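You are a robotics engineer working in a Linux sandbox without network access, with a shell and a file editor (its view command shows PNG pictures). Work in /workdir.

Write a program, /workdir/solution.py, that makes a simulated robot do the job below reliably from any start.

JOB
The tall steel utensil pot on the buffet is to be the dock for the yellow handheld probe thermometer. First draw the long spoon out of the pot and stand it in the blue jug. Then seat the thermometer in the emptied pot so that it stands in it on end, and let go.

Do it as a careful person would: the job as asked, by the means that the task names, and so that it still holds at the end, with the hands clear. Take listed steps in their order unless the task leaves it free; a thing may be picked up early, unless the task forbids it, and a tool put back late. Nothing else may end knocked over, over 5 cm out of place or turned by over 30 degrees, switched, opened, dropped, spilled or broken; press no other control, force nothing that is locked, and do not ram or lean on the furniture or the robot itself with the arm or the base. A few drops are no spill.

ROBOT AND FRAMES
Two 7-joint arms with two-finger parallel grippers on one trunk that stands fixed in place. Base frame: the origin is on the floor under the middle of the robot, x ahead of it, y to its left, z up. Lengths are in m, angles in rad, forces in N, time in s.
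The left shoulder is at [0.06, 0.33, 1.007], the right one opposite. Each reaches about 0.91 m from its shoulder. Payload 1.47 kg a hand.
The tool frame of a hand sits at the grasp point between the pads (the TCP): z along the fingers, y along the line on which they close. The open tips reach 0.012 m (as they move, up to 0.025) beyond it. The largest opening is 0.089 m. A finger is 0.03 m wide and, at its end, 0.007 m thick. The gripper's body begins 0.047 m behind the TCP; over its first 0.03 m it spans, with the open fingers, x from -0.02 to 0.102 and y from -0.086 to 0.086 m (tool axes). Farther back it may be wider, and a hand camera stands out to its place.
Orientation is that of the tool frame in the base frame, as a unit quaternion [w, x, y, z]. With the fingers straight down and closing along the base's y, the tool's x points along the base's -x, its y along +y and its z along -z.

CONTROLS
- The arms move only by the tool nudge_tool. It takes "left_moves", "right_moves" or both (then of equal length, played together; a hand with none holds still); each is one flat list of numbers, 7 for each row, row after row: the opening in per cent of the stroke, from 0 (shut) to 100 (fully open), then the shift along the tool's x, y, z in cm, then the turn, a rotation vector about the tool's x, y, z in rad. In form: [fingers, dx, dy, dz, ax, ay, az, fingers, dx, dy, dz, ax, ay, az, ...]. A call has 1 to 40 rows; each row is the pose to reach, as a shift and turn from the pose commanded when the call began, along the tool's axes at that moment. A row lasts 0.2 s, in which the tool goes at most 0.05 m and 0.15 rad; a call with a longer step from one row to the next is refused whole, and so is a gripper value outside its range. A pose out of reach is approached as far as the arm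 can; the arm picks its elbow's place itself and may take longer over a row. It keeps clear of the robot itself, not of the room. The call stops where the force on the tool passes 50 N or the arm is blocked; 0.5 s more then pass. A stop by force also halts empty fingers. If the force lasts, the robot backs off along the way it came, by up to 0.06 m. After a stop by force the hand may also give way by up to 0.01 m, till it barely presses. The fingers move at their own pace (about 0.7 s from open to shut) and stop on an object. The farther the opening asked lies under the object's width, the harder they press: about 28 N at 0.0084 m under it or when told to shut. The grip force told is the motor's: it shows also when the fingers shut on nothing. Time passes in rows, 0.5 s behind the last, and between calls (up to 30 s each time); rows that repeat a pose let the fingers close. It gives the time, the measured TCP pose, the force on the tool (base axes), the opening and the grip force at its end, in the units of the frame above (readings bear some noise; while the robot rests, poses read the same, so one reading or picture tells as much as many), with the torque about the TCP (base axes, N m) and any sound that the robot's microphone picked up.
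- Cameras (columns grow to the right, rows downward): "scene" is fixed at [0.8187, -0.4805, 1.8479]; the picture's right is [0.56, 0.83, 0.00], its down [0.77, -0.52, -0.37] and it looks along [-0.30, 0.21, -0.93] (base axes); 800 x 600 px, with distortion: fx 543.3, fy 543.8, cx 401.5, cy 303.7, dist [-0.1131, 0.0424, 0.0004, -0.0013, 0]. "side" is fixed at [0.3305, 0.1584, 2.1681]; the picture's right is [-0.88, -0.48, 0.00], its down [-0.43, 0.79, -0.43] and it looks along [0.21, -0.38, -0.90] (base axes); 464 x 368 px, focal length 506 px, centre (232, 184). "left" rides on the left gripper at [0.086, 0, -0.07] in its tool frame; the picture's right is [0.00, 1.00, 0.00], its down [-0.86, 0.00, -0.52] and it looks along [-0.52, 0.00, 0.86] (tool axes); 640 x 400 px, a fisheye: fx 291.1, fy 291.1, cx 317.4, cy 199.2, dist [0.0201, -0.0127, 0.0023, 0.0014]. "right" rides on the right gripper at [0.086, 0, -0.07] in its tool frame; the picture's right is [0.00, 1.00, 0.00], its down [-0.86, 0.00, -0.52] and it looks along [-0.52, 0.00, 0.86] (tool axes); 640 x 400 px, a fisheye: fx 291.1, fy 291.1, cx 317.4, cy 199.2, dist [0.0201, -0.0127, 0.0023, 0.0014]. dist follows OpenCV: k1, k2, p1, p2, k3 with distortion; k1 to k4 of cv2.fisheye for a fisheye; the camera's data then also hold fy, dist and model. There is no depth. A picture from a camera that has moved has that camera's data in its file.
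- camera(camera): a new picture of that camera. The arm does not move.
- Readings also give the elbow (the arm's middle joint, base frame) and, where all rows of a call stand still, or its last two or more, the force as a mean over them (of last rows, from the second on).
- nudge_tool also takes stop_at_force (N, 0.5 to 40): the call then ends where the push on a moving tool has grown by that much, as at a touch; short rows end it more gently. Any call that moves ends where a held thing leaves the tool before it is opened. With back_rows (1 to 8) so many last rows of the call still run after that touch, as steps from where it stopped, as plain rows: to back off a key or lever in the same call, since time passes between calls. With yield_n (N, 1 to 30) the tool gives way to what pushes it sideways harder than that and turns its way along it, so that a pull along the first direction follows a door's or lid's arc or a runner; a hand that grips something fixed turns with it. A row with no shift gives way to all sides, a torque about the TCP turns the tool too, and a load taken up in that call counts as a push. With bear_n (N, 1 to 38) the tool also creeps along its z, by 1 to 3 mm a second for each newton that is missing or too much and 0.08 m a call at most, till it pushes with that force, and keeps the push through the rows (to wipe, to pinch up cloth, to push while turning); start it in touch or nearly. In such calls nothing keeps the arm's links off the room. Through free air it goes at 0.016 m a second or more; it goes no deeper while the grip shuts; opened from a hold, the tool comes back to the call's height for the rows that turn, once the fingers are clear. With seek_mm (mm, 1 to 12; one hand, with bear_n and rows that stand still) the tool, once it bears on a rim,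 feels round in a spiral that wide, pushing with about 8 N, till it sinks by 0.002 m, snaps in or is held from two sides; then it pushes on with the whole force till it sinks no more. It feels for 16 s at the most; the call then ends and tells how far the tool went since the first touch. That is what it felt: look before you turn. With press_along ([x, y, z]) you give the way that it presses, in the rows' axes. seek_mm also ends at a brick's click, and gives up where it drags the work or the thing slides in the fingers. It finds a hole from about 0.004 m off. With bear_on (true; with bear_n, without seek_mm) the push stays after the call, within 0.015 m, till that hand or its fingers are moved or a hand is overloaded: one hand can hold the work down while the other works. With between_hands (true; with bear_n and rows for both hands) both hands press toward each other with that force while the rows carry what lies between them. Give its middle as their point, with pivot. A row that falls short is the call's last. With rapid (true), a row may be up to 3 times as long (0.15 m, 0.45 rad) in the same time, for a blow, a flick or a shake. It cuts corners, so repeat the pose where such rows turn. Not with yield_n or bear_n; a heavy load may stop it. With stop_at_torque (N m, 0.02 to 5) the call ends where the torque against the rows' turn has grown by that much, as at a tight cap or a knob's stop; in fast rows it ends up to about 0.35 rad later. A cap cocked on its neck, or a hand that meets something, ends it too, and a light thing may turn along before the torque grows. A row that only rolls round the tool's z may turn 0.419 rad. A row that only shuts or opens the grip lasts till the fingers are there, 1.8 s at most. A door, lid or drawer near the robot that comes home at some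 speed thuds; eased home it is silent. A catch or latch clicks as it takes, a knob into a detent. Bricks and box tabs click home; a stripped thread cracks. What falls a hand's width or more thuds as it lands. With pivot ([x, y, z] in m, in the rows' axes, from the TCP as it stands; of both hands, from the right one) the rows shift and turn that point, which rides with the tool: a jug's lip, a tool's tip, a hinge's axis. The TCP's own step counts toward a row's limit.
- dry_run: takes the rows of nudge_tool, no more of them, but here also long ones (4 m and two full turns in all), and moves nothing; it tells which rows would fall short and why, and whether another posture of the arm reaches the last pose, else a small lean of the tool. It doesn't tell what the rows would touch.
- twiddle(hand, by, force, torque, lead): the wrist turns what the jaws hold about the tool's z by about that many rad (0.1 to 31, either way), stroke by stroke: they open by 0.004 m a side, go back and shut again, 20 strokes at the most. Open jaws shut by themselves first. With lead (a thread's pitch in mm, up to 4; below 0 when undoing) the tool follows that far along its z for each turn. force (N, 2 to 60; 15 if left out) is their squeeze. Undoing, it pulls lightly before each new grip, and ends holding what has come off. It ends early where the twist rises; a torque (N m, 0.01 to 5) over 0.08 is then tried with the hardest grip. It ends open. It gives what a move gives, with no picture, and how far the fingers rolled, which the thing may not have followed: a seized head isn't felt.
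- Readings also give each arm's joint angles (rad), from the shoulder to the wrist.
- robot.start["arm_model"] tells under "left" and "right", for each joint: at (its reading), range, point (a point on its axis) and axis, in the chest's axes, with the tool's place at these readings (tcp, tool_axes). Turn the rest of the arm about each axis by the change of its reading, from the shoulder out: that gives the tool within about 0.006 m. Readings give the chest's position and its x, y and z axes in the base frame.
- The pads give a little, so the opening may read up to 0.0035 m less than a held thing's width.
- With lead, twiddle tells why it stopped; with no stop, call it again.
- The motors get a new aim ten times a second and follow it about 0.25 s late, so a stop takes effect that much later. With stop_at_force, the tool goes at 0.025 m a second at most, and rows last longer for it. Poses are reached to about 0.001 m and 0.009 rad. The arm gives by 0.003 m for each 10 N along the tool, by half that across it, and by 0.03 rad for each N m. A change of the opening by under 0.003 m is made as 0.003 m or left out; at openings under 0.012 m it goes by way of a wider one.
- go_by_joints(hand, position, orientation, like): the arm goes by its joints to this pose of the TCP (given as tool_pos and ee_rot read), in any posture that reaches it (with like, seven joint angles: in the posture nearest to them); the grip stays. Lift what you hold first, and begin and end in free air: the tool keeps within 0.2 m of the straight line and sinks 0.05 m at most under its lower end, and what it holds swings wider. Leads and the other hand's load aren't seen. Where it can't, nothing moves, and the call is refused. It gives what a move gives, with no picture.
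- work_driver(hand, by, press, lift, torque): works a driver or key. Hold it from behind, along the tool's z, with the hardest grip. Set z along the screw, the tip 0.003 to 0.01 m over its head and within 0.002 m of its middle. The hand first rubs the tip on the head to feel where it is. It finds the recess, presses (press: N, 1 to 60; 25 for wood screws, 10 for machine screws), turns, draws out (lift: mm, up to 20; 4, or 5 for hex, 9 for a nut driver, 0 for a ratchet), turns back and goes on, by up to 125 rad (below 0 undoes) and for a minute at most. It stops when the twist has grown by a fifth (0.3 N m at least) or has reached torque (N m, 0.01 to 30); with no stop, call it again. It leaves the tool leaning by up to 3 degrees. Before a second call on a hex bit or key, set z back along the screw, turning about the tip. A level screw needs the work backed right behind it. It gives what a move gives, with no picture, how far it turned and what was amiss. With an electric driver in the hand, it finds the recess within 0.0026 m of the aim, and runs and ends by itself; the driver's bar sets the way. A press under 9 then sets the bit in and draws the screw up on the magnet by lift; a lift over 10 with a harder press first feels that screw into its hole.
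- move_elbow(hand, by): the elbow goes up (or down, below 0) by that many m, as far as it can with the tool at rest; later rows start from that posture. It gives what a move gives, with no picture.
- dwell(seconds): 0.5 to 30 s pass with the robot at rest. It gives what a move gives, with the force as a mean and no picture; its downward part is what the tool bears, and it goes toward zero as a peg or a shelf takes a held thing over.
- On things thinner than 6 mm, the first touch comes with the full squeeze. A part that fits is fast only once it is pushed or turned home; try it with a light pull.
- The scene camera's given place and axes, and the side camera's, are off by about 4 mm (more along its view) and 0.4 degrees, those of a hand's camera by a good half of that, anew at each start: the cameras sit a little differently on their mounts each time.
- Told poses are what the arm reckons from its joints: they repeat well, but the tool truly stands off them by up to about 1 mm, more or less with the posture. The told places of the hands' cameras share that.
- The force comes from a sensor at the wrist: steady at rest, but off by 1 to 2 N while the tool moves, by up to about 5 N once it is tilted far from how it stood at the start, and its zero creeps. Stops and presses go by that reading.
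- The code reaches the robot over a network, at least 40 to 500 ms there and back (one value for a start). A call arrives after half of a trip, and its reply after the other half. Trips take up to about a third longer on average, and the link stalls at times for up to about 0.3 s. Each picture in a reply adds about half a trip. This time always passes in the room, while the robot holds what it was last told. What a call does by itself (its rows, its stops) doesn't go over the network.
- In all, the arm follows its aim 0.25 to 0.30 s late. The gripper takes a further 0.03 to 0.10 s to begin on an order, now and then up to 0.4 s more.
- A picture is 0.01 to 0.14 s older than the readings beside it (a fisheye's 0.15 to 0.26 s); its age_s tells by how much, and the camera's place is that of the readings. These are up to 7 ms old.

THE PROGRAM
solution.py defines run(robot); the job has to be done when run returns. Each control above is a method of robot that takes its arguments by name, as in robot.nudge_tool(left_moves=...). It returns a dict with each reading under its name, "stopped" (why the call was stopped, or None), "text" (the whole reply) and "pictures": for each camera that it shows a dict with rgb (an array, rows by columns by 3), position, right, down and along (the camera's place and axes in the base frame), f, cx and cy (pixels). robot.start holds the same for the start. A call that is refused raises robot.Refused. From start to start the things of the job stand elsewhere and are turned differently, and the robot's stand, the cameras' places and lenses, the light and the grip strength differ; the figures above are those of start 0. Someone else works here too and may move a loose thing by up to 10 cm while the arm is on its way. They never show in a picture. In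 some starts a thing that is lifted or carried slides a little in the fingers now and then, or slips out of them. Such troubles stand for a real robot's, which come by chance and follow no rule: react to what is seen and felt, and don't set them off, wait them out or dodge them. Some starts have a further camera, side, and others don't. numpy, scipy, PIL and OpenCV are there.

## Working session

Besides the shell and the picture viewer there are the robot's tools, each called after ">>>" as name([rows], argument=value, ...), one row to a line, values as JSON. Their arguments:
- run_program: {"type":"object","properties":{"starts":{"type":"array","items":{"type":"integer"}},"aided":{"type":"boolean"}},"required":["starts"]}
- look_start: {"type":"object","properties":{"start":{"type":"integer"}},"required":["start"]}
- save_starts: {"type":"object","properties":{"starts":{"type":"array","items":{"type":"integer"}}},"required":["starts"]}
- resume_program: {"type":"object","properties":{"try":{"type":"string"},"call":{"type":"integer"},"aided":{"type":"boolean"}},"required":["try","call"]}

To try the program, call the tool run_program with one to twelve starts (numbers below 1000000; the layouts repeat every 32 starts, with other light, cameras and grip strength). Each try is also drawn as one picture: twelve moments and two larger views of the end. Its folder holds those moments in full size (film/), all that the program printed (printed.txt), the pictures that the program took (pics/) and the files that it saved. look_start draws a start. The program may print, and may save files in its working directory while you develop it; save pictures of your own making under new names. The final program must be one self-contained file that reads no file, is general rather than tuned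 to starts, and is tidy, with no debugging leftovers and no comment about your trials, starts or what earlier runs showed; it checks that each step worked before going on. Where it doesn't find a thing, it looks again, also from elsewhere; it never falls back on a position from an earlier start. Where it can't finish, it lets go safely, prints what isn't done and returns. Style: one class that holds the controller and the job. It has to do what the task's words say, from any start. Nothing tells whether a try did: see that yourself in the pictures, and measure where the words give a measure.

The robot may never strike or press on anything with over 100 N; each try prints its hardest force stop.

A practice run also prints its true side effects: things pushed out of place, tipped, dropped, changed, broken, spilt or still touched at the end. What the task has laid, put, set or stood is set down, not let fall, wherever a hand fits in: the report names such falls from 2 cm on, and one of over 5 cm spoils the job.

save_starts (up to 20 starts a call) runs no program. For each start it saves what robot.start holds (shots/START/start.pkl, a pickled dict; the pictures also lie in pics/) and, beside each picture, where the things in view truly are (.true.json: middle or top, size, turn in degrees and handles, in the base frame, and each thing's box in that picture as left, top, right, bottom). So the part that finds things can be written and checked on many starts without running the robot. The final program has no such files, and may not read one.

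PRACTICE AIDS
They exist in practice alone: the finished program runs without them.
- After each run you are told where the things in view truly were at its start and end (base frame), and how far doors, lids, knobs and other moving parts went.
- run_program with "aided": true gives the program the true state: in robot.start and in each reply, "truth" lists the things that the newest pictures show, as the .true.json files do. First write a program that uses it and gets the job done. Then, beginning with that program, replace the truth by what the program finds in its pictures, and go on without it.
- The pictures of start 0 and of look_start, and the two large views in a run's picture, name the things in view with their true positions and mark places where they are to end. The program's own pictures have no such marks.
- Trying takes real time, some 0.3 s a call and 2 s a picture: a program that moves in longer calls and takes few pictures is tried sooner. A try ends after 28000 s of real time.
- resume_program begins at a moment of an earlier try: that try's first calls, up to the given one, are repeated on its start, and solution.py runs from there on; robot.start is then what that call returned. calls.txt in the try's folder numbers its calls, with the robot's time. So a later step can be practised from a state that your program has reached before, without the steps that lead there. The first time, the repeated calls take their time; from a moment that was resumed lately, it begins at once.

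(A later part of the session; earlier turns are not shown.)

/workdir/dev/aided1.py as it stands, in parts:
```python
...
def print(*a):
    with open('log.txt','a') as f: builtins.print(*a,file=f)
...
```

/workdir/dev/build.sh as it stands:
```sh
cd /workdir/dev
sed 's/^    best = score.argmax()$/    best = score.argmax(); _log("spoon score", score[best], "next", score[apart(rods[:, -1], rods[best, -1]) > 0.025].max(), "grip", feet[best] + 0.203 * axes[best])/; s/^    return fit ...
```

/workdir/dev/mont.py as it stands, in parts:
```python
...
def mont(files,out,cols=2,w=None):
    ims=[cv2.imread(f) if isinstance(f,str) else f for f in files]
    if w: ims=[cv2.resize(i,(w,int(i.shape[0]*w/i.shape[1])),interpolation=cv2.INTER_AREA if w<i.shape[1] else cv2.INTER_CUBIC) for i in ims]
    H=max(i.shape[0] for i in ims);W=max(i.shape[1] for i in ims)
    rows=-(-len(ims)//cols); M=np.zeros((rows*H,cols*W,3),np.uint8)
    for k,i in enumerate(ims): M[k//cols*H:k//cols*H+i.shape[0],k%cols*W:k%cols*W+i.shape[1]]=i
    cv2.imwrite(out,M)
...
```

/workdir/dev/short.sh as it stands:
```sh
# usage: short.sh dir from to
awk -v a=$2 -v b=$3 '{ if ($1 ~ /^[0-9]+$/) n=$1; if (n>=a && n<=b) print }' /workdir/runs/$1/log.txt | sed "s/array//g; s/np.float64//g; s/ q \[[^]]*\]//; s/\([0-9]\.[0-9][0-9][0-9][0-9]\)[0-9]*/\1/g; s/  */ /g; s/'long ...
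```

>>> resume_program(try="020_start18", call=207, aided=true)

```text
start 18: the program ran to its end; ended at 1395 s after 944 calls; force stops 0; side effects: none; picture: runs/023_start18/film.png
truly, at the start (base frame, m): long spoon middle [0.78, -0.227, 1.02], turned 110.0 degrees; spare jug top [0.575, -0.157, 0.905], turned 15.0 degrees; probe thermometer middle [0.366, -0.43, 0.909], turned 82.0 degrees; utensil pot top [0.792, -0.26, 0.904], turned 90.0 degrees; cheese slice middle [0.349, 0.039, 0.927], turned 66.0 degrees; margarine tub lid middle [0.468, 0.019, 0.961], turned -66.0 degrees; cheese slice middle [0.349, 0.059, 0.924], turned 40.0 degrees; cheese slice middle [0.351, 0.037, 0.918], turned -12.0 degrees; cheese slice middle [0.361, 0.05, 0.921], turned 14.0 degrees; cheese slice middle [0.347, 0.057, 0.915], turned -38.0 degrees; cheese slice middle [0.353, 0.037, 0.909], turned -90.0 degrees; cheese slice middle [0.36, 0.054, 0.912], turned -64.0 degrees; cream cheese tub lid middle [0.468, 0.114, 0.981], turned -75.0 degrees; thermometer button middle [0.355, -0.514, 0.921], slid to -0.0 (shut 0.0, open 0.003); margarine tub middle [0.468, 0.019, 0.933], turned -66.0 degrees; cheese platter middle [0.408, 0.054, 0.908], turned -90.0 degrees
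truly, at the end (base frame, m): long spoon middle [0.607, -0.14, 1.02], turned 145.0 degrees; spare jug top [0.575, -0.157, 0.905], turned 15.0 degrees; probe thermometer middle [0.839, -0.392, 0.909], turned -43.0 degrees; utensil pot top [0.794, -0.259, 0.904], turned 90.0 degrees; enamel jug middle [0.553, -0.163, 0.975], turned 15.0 degrees; cream cheese tub lid middle [0.468, 0.114, 0.981], turned -75.0 degrees; jam pouch middle [0.591, -0.389, 0.977], turned -96.0 degrees; napkin wad middle [0.384, 0.456, 0.983], turned -90.0 degrees; jam pouch middle [0.643, -0.389, 0.977], turned -96.0 degrees; cheese slice middle [0.349, 0.059, 0.924], turned 40.0 degrees; cream cheese tub middle [0.468, 0.114, 0.943], turned -75.0 degrees; napkin wad middle [0.384, 0.473, 0.98], turned -90.0 degrees; cheese slice middle [0.349, 0.039, 0.927], turned 66.0 degrees; cheese slice middle [0.361, 0.05, 0.921], turned 14.0 degrees; cheese slice middle [0.347, 0.057, 0.915], turned -38.0 degrees; cheese slice middle [0.36, 0.054, 0.912], turned -64.0 degrees
truly, parts that move: thermometer button slides from 0 (shut) to 3 (open) mm: -0 at the start, -0 to -0 on the way, -0 at the end; bread tongs arm turns from 0 (shut) to 14 (open) degrees: -0 at the start, -0 to -0 on the way, -0 at the end; toaster oven temperature dial turns from 0 (shut) to 270 (open) degrees: 0 at the start, 0 to 0 on the way, 0 at the end; toaster lever slides from 0 (shut) to 76 (open) mm: -0 at the start, -0 to -0 on the way, -0 at the end; toaster browning dial turns from 0 (shut) to 250 (open) degrees: 100 at the start, 100 to 100 on the way, 100 at the end; toaster cancel button slides from 0 (shut) to 2 (open) mm: -0 at the start, -0 to -0 on the way, -0 at the end; bread box lid turns from 0 (shut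) to 88 (open) degrees: -0 at the start, -0 to -0 on the way, -0 at the end
trouble: dock_thermometer the thermometer is not to be seen in the pot
trouble: dock_thermometer the thermometer is not to be seen in the pot
trouble: dock_thermometer the thermometer is not to be seen in the pot
trouble: dock_thermometer the thermometer is not to be seen in the pot
trouble: dock_thermometer the thermometer is not to be seen in the pot
trouble: dock_thermometer the thermometer is not to be seen in the pot
trouble: dock_thermometer the thermometer is not to be seen in the pot
trouble: dock_thermometer the thermometer is not to be seen in the pot
trouble: dock_thermometer the thermometer is not to be seen in the pot
trouble: dock_thermometer the thermometer is not to be seen in the pot
trouble: dock_thermometer the thermometer is not to be seen in the pot
trouble: dock_thermometer the thermometer is not to be seen in the pot
the thermometer is not to be seen in the pot
```

```bash
cd /workdir && sh dev/short.sh 023_start18 44 100 200 | grep -v "^> " | sed 's/(S, [^)]*), //' | cut -c1-190
```

```text
44 camera right [(T, [0.839, -0.392, 0.909], -43.0, 176)]
45 go_by t 361.6 [0.6802, -0.3444, 1.2344] F [1.0, 0.4, 0.3] gap 0.0887 0.0 
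47 camera right [(T, [0.839, -0.392, 0.909], -43.0, 176)]
< find_lying_thermometer [] None
48 go_by t 365.3 [0.4355, -0.4664, 1.3004] F [0.7, 0.1, 0.4] gap 0.0887 0.0 
50 camera right [(T, [0.839, -0.392, 0.909], -43.0, 176)]
51 camera scene [(T, [0.839, -0.392, 0.909], -43.0, 176)]
< find_lying_thermometer [] None
< find_lying_thermometer [] (([ 0.7903, -0.3472, 0.9 ]), 5.5166)
52 go_by t 369.9 [0.6743, -0.239, 1.2342] F [0.7, 0.3, -0.1] gap 0.0887 0.0 
54 camera right [(T, [0.839, -0.392, 0.909], -43.0, 176)]
55 go_by t 372.9 [0.6684, -0.4501, 1.2357] F [0.4, -0.1, 0.6] gap 0.0887 0.1 
57 camera right [(T, [0.839, -0.392, 0.909], -43.0, 176)]
58 go_by t 375.7 [0.6803, -0.3442, 1.234] F [0.7, 0.6, -0.1] gap 0.0887 0.0 
60 camera right [(T, [0.839, -0.392, 0.909], -43.0, 176)]
< find_lying_thermometer [] None
61 go_by t 379.4 [0.3868, -0.0999, 1.2998] F [1.0, 0.2, -0.2] gap 0.0887 0.1 
63 camera right [(T, [0.839, -0.392, 0.909], -43.0, 176)]
64 camera scene [(T, [0.839, -0.392, 0.909], -43.0, 176)]
< find_lying_thermometer [] (([ 0.8012, -0.3467, 0.9 ]), 5.5462)
65 go_by t 383.9 [0.6755, -0.2409, 1.2351] F [0.9, 0.3, 0.5] gap 0.0887 0.1 
67 camera right [(T, [0.839, -0.392, 0.909], -43.0, 176)]
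68 go_by t 387.1 [0.6701, -0.4476, 1.2353] F [0.8, 0.5, 0.1] gap 0.0887 0.0 
70 camera right [(T, [0.839, -0.392, 0.909], -43.0, 176)]
71 go_by t 390.7 [0.6814, -0.345, 1.235] F [0.7, 0.4, 0.2] gap 0.0887 0.1 
73 camera right [(T, [0.839, -0.392, 0.909], -43.0, 176)]
< find_lying_thermometer [] None
< find_lying_thermometer [] (([ 0.7903, -0.3473, 0.9 ]), 5.5210)
74 go_by t 393.8 [0.6745, -0.2407, 1.2349] F [0.7, 0.3, 0.1] gap 0.0887 0.1 
76 camera right [(T, [0.839, -0.392, 0.909], -43.0, 176)]
77 go_by t 397.6 [0.6689, -0.4486, 1.235] F [0.6, 0.2, -0.2] gap 0.0887 0.0 
79 camera right [(T, [0.839, -0.392, 0.909], -43.0, 176)]
80 go_by t 400.4 [0.6802, -0.3433, 1.2354] F [0.7, 0.5, 0.5] gap 0.0887 0.1 
82 camera right [(T, [0.839, -0.392, 0.909], -43.0, 176)]
< find_lying_thermometer [] None
83 go_by t 404.8 [0.3439, -0.6131, 1.3] F [0.3, 0.4, 0.7] gap 0.0887 0.0 
85 camera right [(T, [0.839, -0.392, 0.909], -43.0, 176)]
86 camera scene [(T, [0.839, -0.392, 0.909], -43.0, 176)]
< find_lying_thermometer [] None
< find_lying_thermometer [] (([ 0.7903, -0.3473, 0.9 ]), 5.5210)
87 go_by t 409.3 [0.6758, -0.2376, 1.2341] F [0.4, 0.5, 0.1] gap 0.0887 0.1 
89 camera right [(T, [0.839, -0.392, 0.909], -43.0, 176)]
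90 go_by t 412.5 [0.67, -0.4498, 1.2348] F [0.7, 0.5, 0.1] gap 0.0887 0.0 
92 camera right [(T, [0.839, -0.392, 0.909], -43.0, 176)]
93 go_by t 415.3 [0.6819, -0.3447, 1.2349] F [0.4, 0.6, 0.3] gap 0.0887 0.2 
95 camera right [(T, [0.839, -0.392, 0.909], -43.0, 176)]
< find_lying_thermometer [] None
96 go_by t 419.2 [0.644, -0.3132, 1.2749] F [1.1, 0.6, -0.1] gap 0.0887 0.0 
98 camera right [(T, [0.839, -0.392, 0.909], -43.0, 176)]
< find_rims ['pot'] [(0.71, ([ 0.7927, -0.2596]))]
< locate ['pot'] (([ 0.7944, -0.2597, 1.06 ]), (0.3398))
99 nudge t 422.6 [0.7364, -0.2473, 1.1911] F [0.9, 0.7, 0.1] gap 0.0887 0.0 
```

```bash
cd /workdir && sh dev/short.sh 023_start18 0 44 200 | grep -v "^> " | sed 's/(S, [^)]*), //' | cut -c1-170 | head -24; sed -n 195,212p runs/023_start18/calls.txt; sed -n 200,208p runs/020_start18/calls.txt; ls runs/023_start18/pics | grep png | head -24 | tr '\n' ' '
```

```text
1 go_by t 311.8 [0.4538, -0.2599, 1.3003] F [0.6, 0.6, 0.1] gap 0.0887 0.0 
3 camera right [(T, [0.839, -0.392, 0.909], -43.0, 176)]
4 camera scene [(T, [0.839, -0.392, 0.909], -43.0, 176)]
< find_rims ['jug'] [(0.81, ([ 0.575 , -0.1585]))]
< find_rims ['jug'] [(0.84, ([ 0.5698, -0.1522]))]
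5 go_by t 315.8 [0.4403, -0.2441, 1.2651] F [0.9, 0.5, -0.2] gap 0.0887 0.1 
7 camera right [(T, [0.839, -0.392, 0.909], -43.0, 176)]
< find_rims ['jug'] [(0.77, ([ 0.5757, -0.1579]))]
< locate ['jug'] (([ 0.5757, -0.1579, 1.05 ]), (0.5664))
8 nudge t 318.9 [0.5164, -0.1565, 1.1927] F [0.5, 0.7, 0.5] gap 0.0887 0.0 
10 camera right [(T, [0.839, -0.392, 0.909], -43.0, 176)]
< find_rims ['jug'] [(0.79, ([ 0.576 , -0.1581]))]
11 nudge t 321.9 [0.5329, -0.1855, 1.1953] F [1.0, 0.7, -0.1] gap 0.0887 0.2 
13 camera right [(T, [0.839, -0.392, 0.909], -43.0, 176)]
< find_rims ['jug'] [(0.83, ([ 0.5757, -0.1579]))]
14 nudge t 324.8 [0.5513, -0.2121, 1.1912] F [1.1, 0.3, -0.4] gap 0.0887 0.1 
16 camera right [(T, [0.839, -0.392, 0.909], -43.0, 176)]
< find_rims ['jug'] [(0.81, ([ 0.5763, -0.1578]))]
spoon score 0.4332 next 0.2374 grip [ 0.6201 -0.1312 1.102 ]
< find_standing_spoon ['jug'] (([ 0.5868, -0.1614, 0.904 ]), ([0.1639, 0.1484, 0.9752]))
17 nudge t 329.9 [0.5516, -0.2126, 1.215] F [0.9, 0.4, -0.5] gap 0.0887 0.0 
18 go_by t 331.7 [0.4534, -0.2605, 1.3002] F [1.0, 0.4, 0.1] gap 0.0887 0.1 
20 camera right [(T, [0.839, -0.392, 0.909], -43.0, 176)]
21 camera scene [(T, [0.839, -0.392, 0.909], -43.0, 176)]
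195 282.4 s camera
196 287.4 s nudge_tool
197 288.6 s dwell
198 288.8 s camera
199 291.3 s nudge_tool
200 293.3 s nudge_tool
201 294.4 s nudge_tool
202 296.8 s nudge_tool
203 300.2 s nudge_tool
204 305.9 s nudge_tool
205 307.2 s nudge_tool
206 308.8 s nudge_tool
207 310.8 s go_by_joints
208 311.8 s go_by_joints
209 313.0 s dwell
210 313.2 s camera
211 313.6 s camera
212 315.8 s go_by_joints
200 291.8 s nudge_tool
201 292.9 s nudge_tool
202 295.3 s nudge_tool
203 298.7 s nudge_tool
204 302.1 s nudge_tool
205 303.7 s nudge_tool
206 305.3 s nudge_tool
207 307.0 s go_by_joints
208 308.3 s dwell
1002_right.png 1005_right.png 1008_right.png 1011_right.png 1014_right.png 1017_right.png 1020_right.png 1021_scene.png 1024_right.png 1027_right.png 1030_right.png 1033_right.png 1036_right.png 1039_right.png 1042_right.png 1047_right.png 1048_scene.png 1051_right.png 1054_right.png 1057_right.png 1060_right.png 1061_scene.png 1064_right.png 1067_right.png 
```

```bash
cd /workdir && cat > dev/pic.py <<'EOF'
import sys,glob
def pic(run,n):
    d='/workdir/runs/'+run
    fs=sorted(glob.glob(d+'/pics/*.png'),key=lambda f:int(f.split('/')[-1].split('_')[0]))
    calls=[l.split()[0] for l in open(d+'/log.txt') if '   camera ' in l]
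    return fs[len(fs)-len(calls):][calls.index(str(n))]
if __name__=='__main__':
    sys.path.insert(0,'/workdir/dev')
    from mont import mont
    fs=[pic(sys.argv[1],n) for n in sys.argv[2:]];print(fs)
    mont(fs,'/workdir/dev/a.png',2,640)
EOF
python dev/pic.py 023_start18 54 57 60 51
```

```text
['/workdir/runs/023_start18/pics/301_right.png', '/workdir/runs/023_start18/pics/304_right.png', '/workdir/runs/023_start18/pics/307_right.png', '/workdir/runs/023_start18/pics/298_scene.png']
```

View /workdir/dev/a.png

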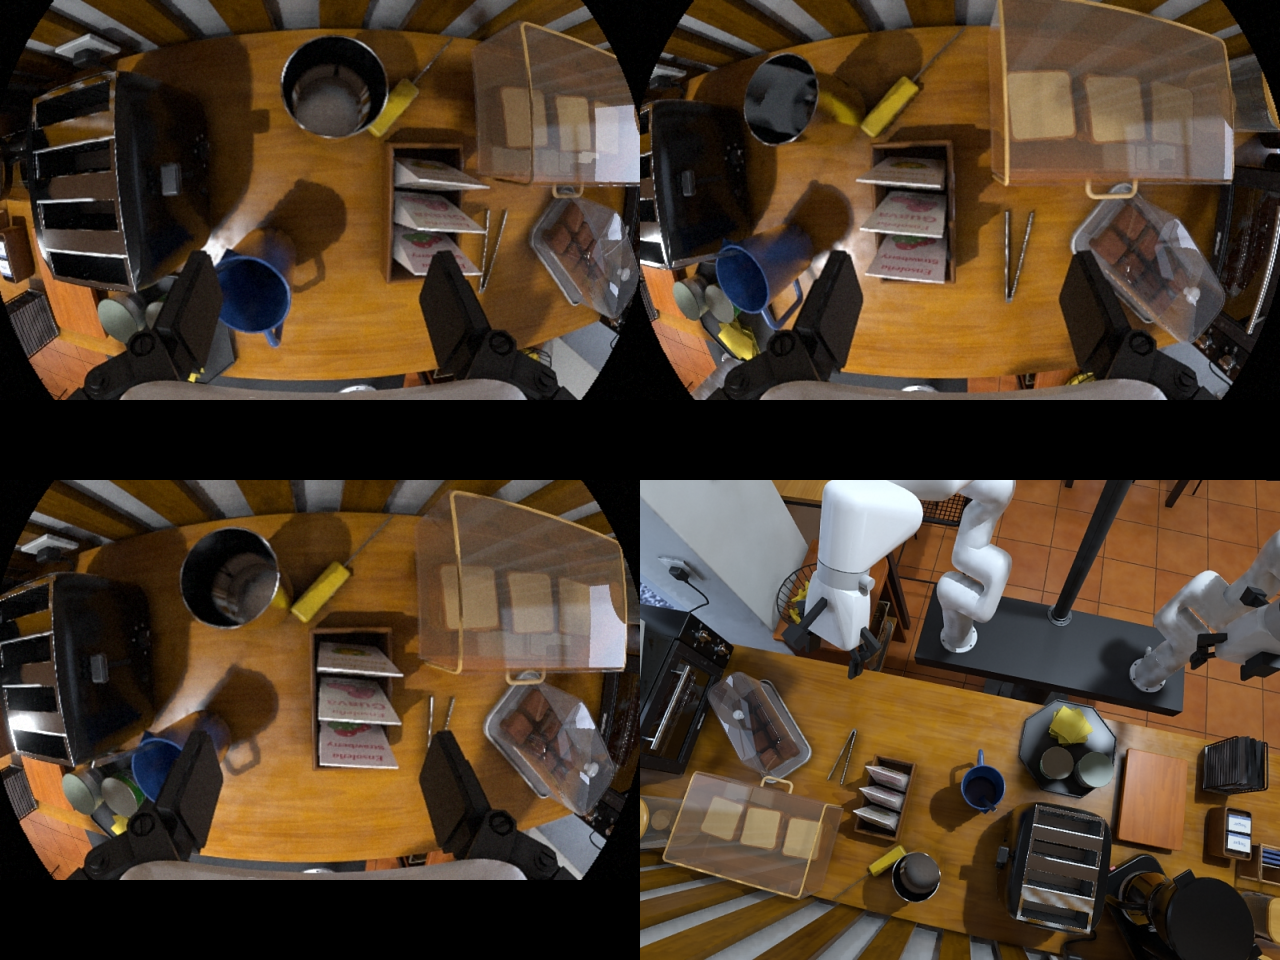

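```bash
cd /workdir && sh dev/build.sh && tail -3 solution.py
```

```text
Job.move_spoon = _move_spoon
def run(robot):
    Job(_Proxy(robot)).run()
```

>>> run_program(starts=[17,18,50,40,0,12], aided=true)

```text
start 17: the program ran to its end; ended at 197 s after 120 calls; force stops 0; side effects: none; picture: runs/024_start17/film.png
truly, at the start (base frame, m): long spoon middle [0.843, -0.294, 1.02], turned 84.0 degrees; spare jug top [0.462, -0.259, 0.905], turned 95.0 degrees; probe thermometer middle [0.37, -0.53, 0.909], turned -90.0 degrees; utensil pot top [0.84, -0.329, 0.904], turned 64.0 degrees; cheese slice middle [0.349, 0.039, 0.927], turned 66.0 degrees; margarine tub lid middle [0.468, 0.019, 0.961], turned -66.0 degrees; cheese slice middle [0.351, 0.037, 0.918], turned -12.0 degrees; cheese slice middle [0.349, 0.059, 0.924], turned 40.0 degrees; cheese slice middle [0.361, 0.05, 0.921], turned 14.0 degrees; cheese slice middle [0.353, 0.037, 0.909], turned -90.0 degrees; cheese slice middle [0.347, 0.057, 0.915], turned -38.0 degrees; cheese slice middle [0.36, 0.054, 0.912], turned -64.0 degrees; cream cheese tub lid middle [0.468, 0.114, 0.981], turned -75.0 degrees; margarine tub middle [0.468, 0.019, 0.933], turned -66.0 degrees; cheese platter middle [0.408, 0.054, 0.908], turned -90.0 degrees; thermometer button middle [0.37, -0.445, 0.921], slid to -0.0 (shut 0.0, open 0.003)
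truly, at the end (base frame, m): long spoon middle [0.485, -0.232, 1.021], turned 51.0 degrees; spare jug top [0.462, -0.259, 0.905], turned 95.0 degrees; probe thermometer middle [0.872, -0.323, 1.013], turned -169.0 degrees; utensil pot top [0.84, -0.329, 0.904], turned 64.0 degrees; enamel jug middle [0.464, -0.281, 0.975], turned 95.0 degrees; cream cheese tub lid middle [0.468, 0.114, 0.981], turned -75.0 degrees; jam pouch middle [0.591, -0.389, 0.977], turned -96.0 degrees; napkin wad middle [0.384, 0.456, 0.983], turned -90.0 degrees; jam pouch middle [0.643, -0.389, 0.977], turned -96.0 degrees; cheese slice middle [0.349, 0.059, 0.924], turned 40.0 degrees; cream cheese tub middle [0.468, 0.114, 0.943], turned -75.0 degrees; napkin wad middle [0.384, 0.473, 0.98], turned -90.0 degrees; cheese slice middle [0.349, 0.039, 0.927], turned 66.0 degrees; cheese slice middle [0.361, 0.05, 0.921], turned 14.0 degrees; cheese slice middle [0.347, 0.057, 0.915], turned -38.0 degrees; cheese slice middle [0.36, 0.054, 0.912], turned -64.0 degrees
truly, parts that move: thermometer button slides from 0 (shut) to 3 (open) mm: -0 at the start, -0 to -0 on the way, -0 at the end; bread box lid turns from 0 (shut) to 88 (open) degrees: -0 at the start, -0 to -0 on the way, -0 at the end; toaster browning dial turns from 0 (shut) to 250 (open) degrees: 100 at the start, 100 to 100 on the way, 100 at the end; toaster cancel button slides from 0 (shut) to 2 (open) mm: -0 at the start, -0 to -0 on the way, -0 at the end; toaster lever slides from 0 (shut) to 76 (open) mm: -0 at the start, -0 to -0 on the way, -0 at the end; bread tongs arm turns from 0 (shut) to 14 (open) degrees: -0 at the start, -0 to -0 on the way, -0 at the end

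start 18: the program ran to its end; ended at 271 s after 177 calls; force stops 0; side effects: none; picture: runs/024_start18/film.png
truly, at the start (base frame, m): long spoon middle [0.78, -0.227, 1.02], turned 110.0 degrees; spare jug top [0.575, -0.157, 0.905], turned 15.0 degrees; probe thermometer middle [0.366, -0.43, 0.909], turned 82.0 degrees; utensil pot top [0.792, -0.26, 0.904], turned 90.0 degrees; cheese slice middle [0.349, 0.039, 0.927], turned 66.0 degrees; margarine tub lid middle [0.468, 0.019, 0.961], turned -66.0 degrees; cheese slice middle [0.349, 0.059, 0.924], turned 40.0 degrees; cheese slice middle [0.351, 0.037, 0.918], turned -12.0 degrees; cheese slice middle [0.361, 0.05, 0.921], turned 14.0 degrees; cheese slice middle [0.347, 0.057, 0.915], turned -38.0 degrees; cheese slice middle [0.353, 0.037, 0.909], turned -90.0 degrees; cheese slice middle [0.36, 0.054, 0.912], turned -64.0 degrees; cream cheese tub lid middle [0.468, 0.114, 0.981], turned -75.0 degrees; thermometer button middle [0.355, -0.514, 0.921], slid to -0.0 (shut 0.0, open 0.003); margarine tub middle [0.468, 0.019, 0.933], turned -66.0 degrees; cheese platter middle [0.408, 0.054, 0.908], turned -90.0 degrees
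truly, at the end (base frame, m): long spoon middle [0.606, -0.14, 1.02], turned 148.0 degrees; spare jug top [0.575, -0.157, 0.905], turned 15.0 degrees; probe thermometer middle [0.817, -0.252, 1.014], turned -153.0 degrees; utensil pot top [0.792, -0.26, 0.904], turned 90.0 degrees; enamel jug middle [0.553, -0.163, 0.975], turned 15.0 degrees; cream cheese tub lid middle [0.468, 0.114, 0.981], turned -75.0 degrees; jam pouch middle [0.591, -0.389, 0.977], turned -96.0 degrees; napkin wad middle [0.384, 0.456, 0.983], turned -90.0 degrees; jam pouch middle [0.643, -0.389, 0.977], turned -96.0 degrees; cheese slice middle [0.349, 0.059, 0.924], turned 40.0 degrees; cream cheese tub middle [0.468, 0.114, 0.943], turned -75.0 degrees; napkin wad middle [0.384, 0.473, 0.98], turned -90.0 degrees; cheese slice middle [0.349, 0.039, 0.927], turned 66.0 degrees; thermometer button middle [0.82, -0.238, 1.098], slid to -0.0 (shut 0.0, open 0.003); cheese slice middle [0.361, 0.05, 0.921], turned 14.0 degrees; cheese slice middle [0.347, 0.057, 0.915], turned -38.0 degrees
truly, parts that move: thermometer button slides from 0 (shut) to 3 (open) mm: -0 at the start, -0 to -0 on the way, -0 at the end; bread tongs arm turns from 0 (shut) to 14 (open) degrees: -0 at the start, -0 to -0 on the way, -0 at the end; toaster browning dial turns from 0 (shut) to 250 (open) degrees: 100 at the start, 100 to 100 on the way, 100 at the end; toaster lever slides from 0 (shut) to 76 (open) mm: -0 at the start, -0 to -0 on the way, -0 at the end; toaster cancel button slides from 0 (shut) to 2 (open) mm: -0 at the start, -0 to -0 on the way, -0 at the end; toaster oven temperature dial turns from 0 (shut) to 270 (open) degrees: 0 at the start, 0 to 0 on the way, 0 at the end; toaster oven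 timer dial turns from 0 (shut) to 270 (open) degrees: -0 at the start, -0 to -0 on the way, -0 at the end; bread box lid turns from 0 (shut) to 88 (open) degrees: -0 at the start, -0 to -0 on the way, -0 at the end
trouble: dock_thermometer the thermometer is no longer where it was seen
trouble: dock_thermometer the held thing slipped out of the fingers

start 50: the program ran to its end; ended at 181 s after 120 calls; force stops 0; side effects: none; picture: runs/024_start50/film.png
truly, at the start (base frame, m): long spoon middle [0.78, -0.227, 1.02], turned 110.0 degrees; spare jug top [0.575, -0.157, 0.905], turned 15.0 degrees; probe thermometer middle [0.366, -0.43, 0.909], turned 83.0 degrees; utensil pot top [0.792, -0.26, 0.904], turned 90.0 degrees; margarine tub lid middle [0.468, 0.019, 0.961], turned -66.0 degrees; cream cheese tub lid middle [0.468, 0.114, 0.981], turned -75.0 degrees; cheese slice middle [0.349, 0.039, 0.927], turned 66.0 degrees; margarine tub middle [0.468, 0.019, 0.933], turned -66.0 degrees; cheese slice middle [0.349, 0.059, 0.924], turned 40.0 degrees; cheese slice middle [0.361, 0.05, 0.921], turned 14.0 degrees; cheese slice middle [0.351, 0.037, 0.918], turned -12.0 degrees; cheese slice middle [0.347, 0.057, 0.915], turned -38.0 degrees; cream cheese tub middle [0.468, 0.114, 0.943], turned -75.0 degrees; cheese slice middle [0.36, 0.054, 0.912], turned -64.0 degrees; cheese slice middle [0.353, 0.037, 0.909], turned -90.0 degrees; cheese platter middle [0.408, 0.054, 0.908], turned -90.0 degrees
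truly, at the end (base frame, m): long spoon middle [0.605, -0.138, 1.02], turned 151.0 degrees; spare jug top [0.575, -0.157, 0.905], turned 15.0 degrees; probe thermometer middle [0.824, -0.251, 1.014], turned -167.0 degrees; utensil pot top [0.795, -0.261, 0.904], turned 92.0 degrees; enamel jug middle [0.553, -0.163, 0.975], turned 15.0 degrees; cream cheese tub lid middle [0.468, 0.114, 0.981], turned -75.0 degrees; jam pouch middle [0.591, -0.388, 0.977], turned -96.0 degrees; napkin wad middle [0.384, 0.456, 0.983], turned -90.0 degrees; cheese slice middle [0.349, 0.059, 0.924], turned 40.0 degrees; jam pouch middle [0.643, -0.388, 0.977], turned -96.0 degrees; cream cheese tub middle [0.468, 0.114, 0.943], turned -75.0 degrees; napkin wad middle [0.384, 0.473, 0.98], turned -90.0 degrees; cheese slice middle [0.349, 0.039, 0.927], turned 66.0 degrees; thermometer button middle [0.82, -0.253, 1.099], slid to -0.0 (shut 0.0, open 0.003); cheese slice middle [0.361, 0.05, 0.921], turned 14.0 degrees; cheese slice middle [0.347, 0.057, 0.915], turned -38.0 degrees
truly, parts that move: thermometer button slides from 0 (shut) to 3 (open) mm: -0 at the start, -0 to -0 on the way, -0 at the end; bread tongs arm turns from 0 (shut) to 14 (open) degrees: -0 at the start, -0 to -0 on the way, -0 at the end; toaster cancel button slides from 0 (shut) to 2 (open) mm: -0 at the start, -0 to -0 on the way, -0 at the end; toaster browning dial turns from 0 (shut) to 250 (open) degrees: 100 at the start, 100 to 100 on the way, 100 at the end; toaster lever slides from 0 (shut) to 76 (open) mm: -0 at the start, -0 to -0 on the way, -0 at the end; toaster oven temperature dial turns from 0 (shut) to 270 (open) degrees: 0 at the start, 0 to 0 on the way, 0 at the end; bread box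 lid turns from 0 (shut) to 88 (open) degrees: -0 at the start, -0 to -0 on the way, -0 at the end

start 40: the program ran to its end; ended at 237 s after 160 calls; force stops 0; side effects: none; picture: runs/024_start40/film.png
truly, at the start (base frame, m): long spoon middle [0.658, -0.138, 1.02], turned 136.0 degrees; spare jug top [0.46, -0.113, 0.905], turned 124.0 degrees; probe thermometer middle [0.351, -0.41, 0.909], turned 161.0 degrees; utensil pot top [0.683, -0.162, 0.904], turned 116.0 degrees; margarine tub lid middle [0.418, 0.069, 0.961], turned -66.0 degrees; thermometer button middle [0.432, -0.437, 0.921], slid to -0.0 (shut 0.0, open 0.003); jam pouch middle [0.541, -0.339, 0.977], turned -96.0 degrees; cheese slice middle [0.299, 0.089, 0.927], turned 66.0 degrees; cream cheese tub lid middle [0.418, 0.164, 0.981], turned -75.0 degrees; enamel jug middle [0.473, -0.132, 0.975], turned 124.0 degrees; margarine tub middle [0.418, 0.069, 0.933], turned -66.0 degrees; cheese slice middle [0.301, 0.087, 0.918], turned -12.0 degrees; cheese slice middle [0.311, 0.1, 0.921], turned 14.0 degrees; cheese slice middle [0.299, 0.109, 0.924], turned 40.0 degrees; cheese slice middle [0.303, 0.087, 0.909], turned -90.0 degrees; cheese slice middle [0.297, 0.107, 0.915], turned -38.0 degrees
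truly, at the end (base frame, m): long spoon middle [0.476, -0.081, 1.02], turned -117.0 degrees; spare jug top [0.46, -0.113, 0.905], turned 124.0 degrees; probe thermometer middle [0.712, -0.148, 1.013], turned -150.0 degrees; utensil pot top [0.683, -0.162, 0.904], turned 116.0 degrees; thermometer button middle [0.709, -0.149, 1.099], slid to -0.0 (shut 0.0, open 0.003); cream cheese tub lid middle [0.418, 0.164, 0.981], turned -75.0 degrees; enamel jug middle [0.472, -0.132, 0.975], turned 124.0 degrees; jam pouch middle [0.541, -0.339, 0.977], turned -96.0 degrees; jam pouch middle [0.593, -0.339, 0.977], turned -96.0 degrees; cream cheese tub middle [0.418, 0.164, 0.943], turned -75.0 degrees; margarine tub lid middle [0.418, 0.069, 0.961], turned -66.0 degrees; cheese slice middle [0.299, 0.109, 0.924], turned 40.0 degrees; cheese slice middle [0.299, 0.089, 0.927], turned 66.0 degrees; cheese slice middle [0.311, 0.1, 0.921], turned 14.0 degrees; jam pouch middle [0.645, -0.339, 0.977], turned -96.0 degrees; cheese slice middle [0.297, 0.107, 0.915], turned -38.0 degrees
truly, parts that move: thermometer button slides from 0 (shut) to 3 (open) mm: -0 at the start, -0 to -0 on the way, -0 at the end; bread tongs arm turns from 0 (shut) to 14 (open) degrees: -0 at the start, -0 to -0 on the way, -0 at the end; toaster lever slides from 0 (shut) to 76 (open) mm: -0 at the start, -0 to -0 on the way, -0 at the end; toaster cancel button slides from 0 (shut) to 2 (open) mm: -0 at the start, -0 to -0 on the way, -0 at the end; toaster browning dial turns from 0 (shut) to 250 (open) degrees: 100 at the start, 100 to 100 on the way, 100 at the end; bread box lid turns from 0 (shut) to 88 (open) degrees: -0 at the start, -0 to -0 on the way, -0 at the end
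trouble: dock_thermometer the thermometer has turned too far in the fingers

start 0: the program ran to its end; ended at 192 s after 135 calls; force stops 0; side effects: none; picture: runs/024_start0/film.png
truly, at the start (base frame, m): long spoon middle [0.845, -0.312, 1.02], turned 61.0 degrees; probe thermometer middle [0.417, -0.415, 0.909], turned 140.0 degrees; utensil pot top [0.828, -0.343, 0.904], turned 41.0 degrees; cheese slice middle [0.349, 0.039, 0.927], turned 66.0 degrees; cheese slice middle [0.351, 0.037, 0.918], turned -12.0 degrees; cheese slice middle [0.349, 0.059, 0.924], turned 40.0 degrees; cheese slice middle [0.361, 0.05, 0.921], turned 14.0 degrees; margarine tub lid middle [0.468, 0.019, 0.961], turned -66.0 degrees; cheese slice middle [0.353, 0.037, 0.909], turned -90.0 degrees; cheese slice middle [0.347, 0.057, 0.915], turned -38.0 degrees; cheese slice middle [0.36, 0.054, 0.912], turned -64.0 degrees; cream cheese tub lid middle [0.468, 0.114, 0.981], turned -75.0 degrees; margarine tub middle [0.468, 0.019, 0.933], turned -66.0 degrees; cheese platter middle [0.408, 0.054, 0.908], turned -90.0 degrees; cream cheese tub middle [0.468, 0.114, 0.943], turned -75.0 degrees; enamel jug middle [0.615, -0.153, 0.975], turned 174.0 degrees
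truly, at the end (base frame, m): long spoon middle [0.621, -0.134, 1.02], turned 32.0 degrees; spare jug top [0.592, -0.151, 0.905], turned 174.0 degrees; probe thermometer middle [0.858, -0.335, 1.013], turned -169.0 degrees; utensil pot top [0.828, -0.343, 0.904], turned 41.0 degrees; cream cheese tub lid middle [0.468, 0.114, 0.981], turned -75.0 degrees; enamel jug middle [0.615, -0.153, 0.975], turned 174.0 degrees; jam pouch middle [0.591, -0.388, 0.977], turned -96.0 degrees; napkin wad middle [0.384, 0.456, 0.983], turned -90.0 degrees; cheese slice middle [0.349, 0.059, 0.924], turned 40.0 degrees; jam pouch middle [0.643, -0.388, 0.977], turned -96.0 degrees; cream cheese tub middle [0.468, 0.114, 0.943], turned -75.0 degrees; napkin wad middle [0.384, 0.473, 0.98], turned -90.0 degrees; cheese slice middle [0.349, 0.039, 0.927], turned 66.0 degrees; cheese slice middle [0.361, 0.05, 0.921], turned 14.0 degrees; cheese slice middle [0.347, 0.057, 0.915], turned -38.0 degrees; cheese slice middle [0.36, 0.054, 0.912], turned -64.0 degrees
truly, parts that move: thermometer button slides from 0 (shut) to 3 (open) mm: -0 at the start, -0 to -0 on the way, -0 at the end; bread box lid turns from 0 (shut) to 88 (open) degrees: -0 at the start, -0 to -0 on the way, -0 at the end; bread tongs arm turns from 0 (shut) to 14 (open) degrees: -0 at the start, -0 to -0 on the way, -0 at the end; toaster browning dial turns from 0 (shut) to 250 (open) degrees: 100 at the start, 100 to 100 on the way, 100 at the end; toaster cancel button slides from 0 (shut) to 2 (open) mm: -0 at the start, -0 to -0 on the way, -0 at the end; toaster lever slides from 0 (shut) to 76 (open) mm: -0 at the start, -0 to -0 on the way, -0 at the end

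start 12: the program ran to its end; ended at 206 s after 145 calls; force stops 0; side effects: none; picture: runs/024_start12/film.png
truly, at the start (base frame, m): long spoon middle [0.811, -0.17, 1.02], turned 30.0 degrees; spare jug top [0.526, -0.108, 0.905], turned 82.0 degrees; probe thermometer middle [0.444, -0.328, 0.909], turned 64.0 degrees; utensil pot top [0.781, -0.188, 0.904], turned 10.0 degrees; margarine tub lid middle [0.468, 0.069, 0.961], turned -66.0 degrees; cream cheese tub lid middle [0.468, 0.164, 0.981], turned -75.0 degrees; margarine tub middle [0.468, 0.069, 0.933], turned -66.0 degrees; cream cheese tub middle [0.468, 0.164, 0.943], turned -75.0 degrees; cheese slice middle [0.349, 0.089, 0.927], turned 66.0 degrees; cheese slice middle [0.361, 0.1, 0.921], turned 14.0 degrees; cheese platter middle [0.408, 0.104, 0.908], turned -90.0 degrees; cheese slice middle [0.349, 0.109, 0.924], turned 40.0 degrees; cheese slice middle [0.351, 0.087, 0.918], turned -12.0 degrees; cheese slice middle [0.36, 0.104, 0.912], turned -64.0 degrees; cheese slice middle [0.347, 0.107, 0.915], turned -38.0 degrees; cheese slice middle [0.353, 0.087, 0.909], turned -90.0 degrees
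truly, at the end (base frame, m): long spoon middle [0.552, -0.084, 1.021], turned 45.0 degrees; spare jug top [0.526, -0.108, 0.905], turned 82.0 degrees; probe thermometer middle [0.814, -0.174, 1.013], turned -141.0 degrees; utensil pot top [0.785, -0.183, 0.904], turned 4.0 degrees; cream cheese tub lid middle [0.468, 0.164, 0.981], turned -75.0 degrees; enamel jug middle [0.523, -0.131, 0.975], turned 82.0 degrees; jam pouch middle [0.591, -0.338, 0.977], turned -96.0 degrees; cheese slice middle [0.349, 0.109, 0.924], turned 40.0 degrees; cheese slice middle [0.349, 0.089, 0.927], turned 66.0 degrees; jam pouch middle [0.643, -0.338, 0.977], turned -96.0 degrees; cheese slice middle [0.361, 0.1, 0.921], turned 14.0 degrees; cheese slice middle [0.347, 0.107, 0.915], turned -38.0 degrees; cream cheese tub middle [0.468, 0.164, 0.943], turned -75.0 degrees; cheese slice middle [0.351, 0.087, 0.918], turned -12.0 degrees; margarine tub lid middle [0.468, 0.069, 0.961], turned -66.0 degrees; cheese slice middle [0.36, 0.104, 0.912], turned -64.0 degrees
truly, parts that move: thermometer button slides from 0 (shut) to 3 (open) mm: -0 at the start, -0 to -0 on the way, -0 at the end; toaster browning dial turns from 0 (shut) to 250 (open) degrees: 100 at the start, 100 to 100 on the way, 100 at the end; toaster cancel button slides from 0 (shut) to 2 (open) mm: -0 at the start, -0 to -0 on the way, -0 at the end; toaster lever slides from 0 (shut) to 76 (open) mm: -0 at the start, -0 to -0 on the way, -0 at the end; bread tongs arm turns from 0 (shut) to 14 (open) degrees: -0 at the start, -0 to -0 on the way, -0 at the end; toaster oven temperature dial turns from 0 (shut) to 270 (open) degrees: 0 at the start, 0 to 0 on the way, 0 at the end; bread box lid turns from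 0 (shut) to 88 (open) degrees: -0 at the start, -0 to -0 on the way, -0 at the end
trouble: dock_thermometer the hand did not get to its grip
```

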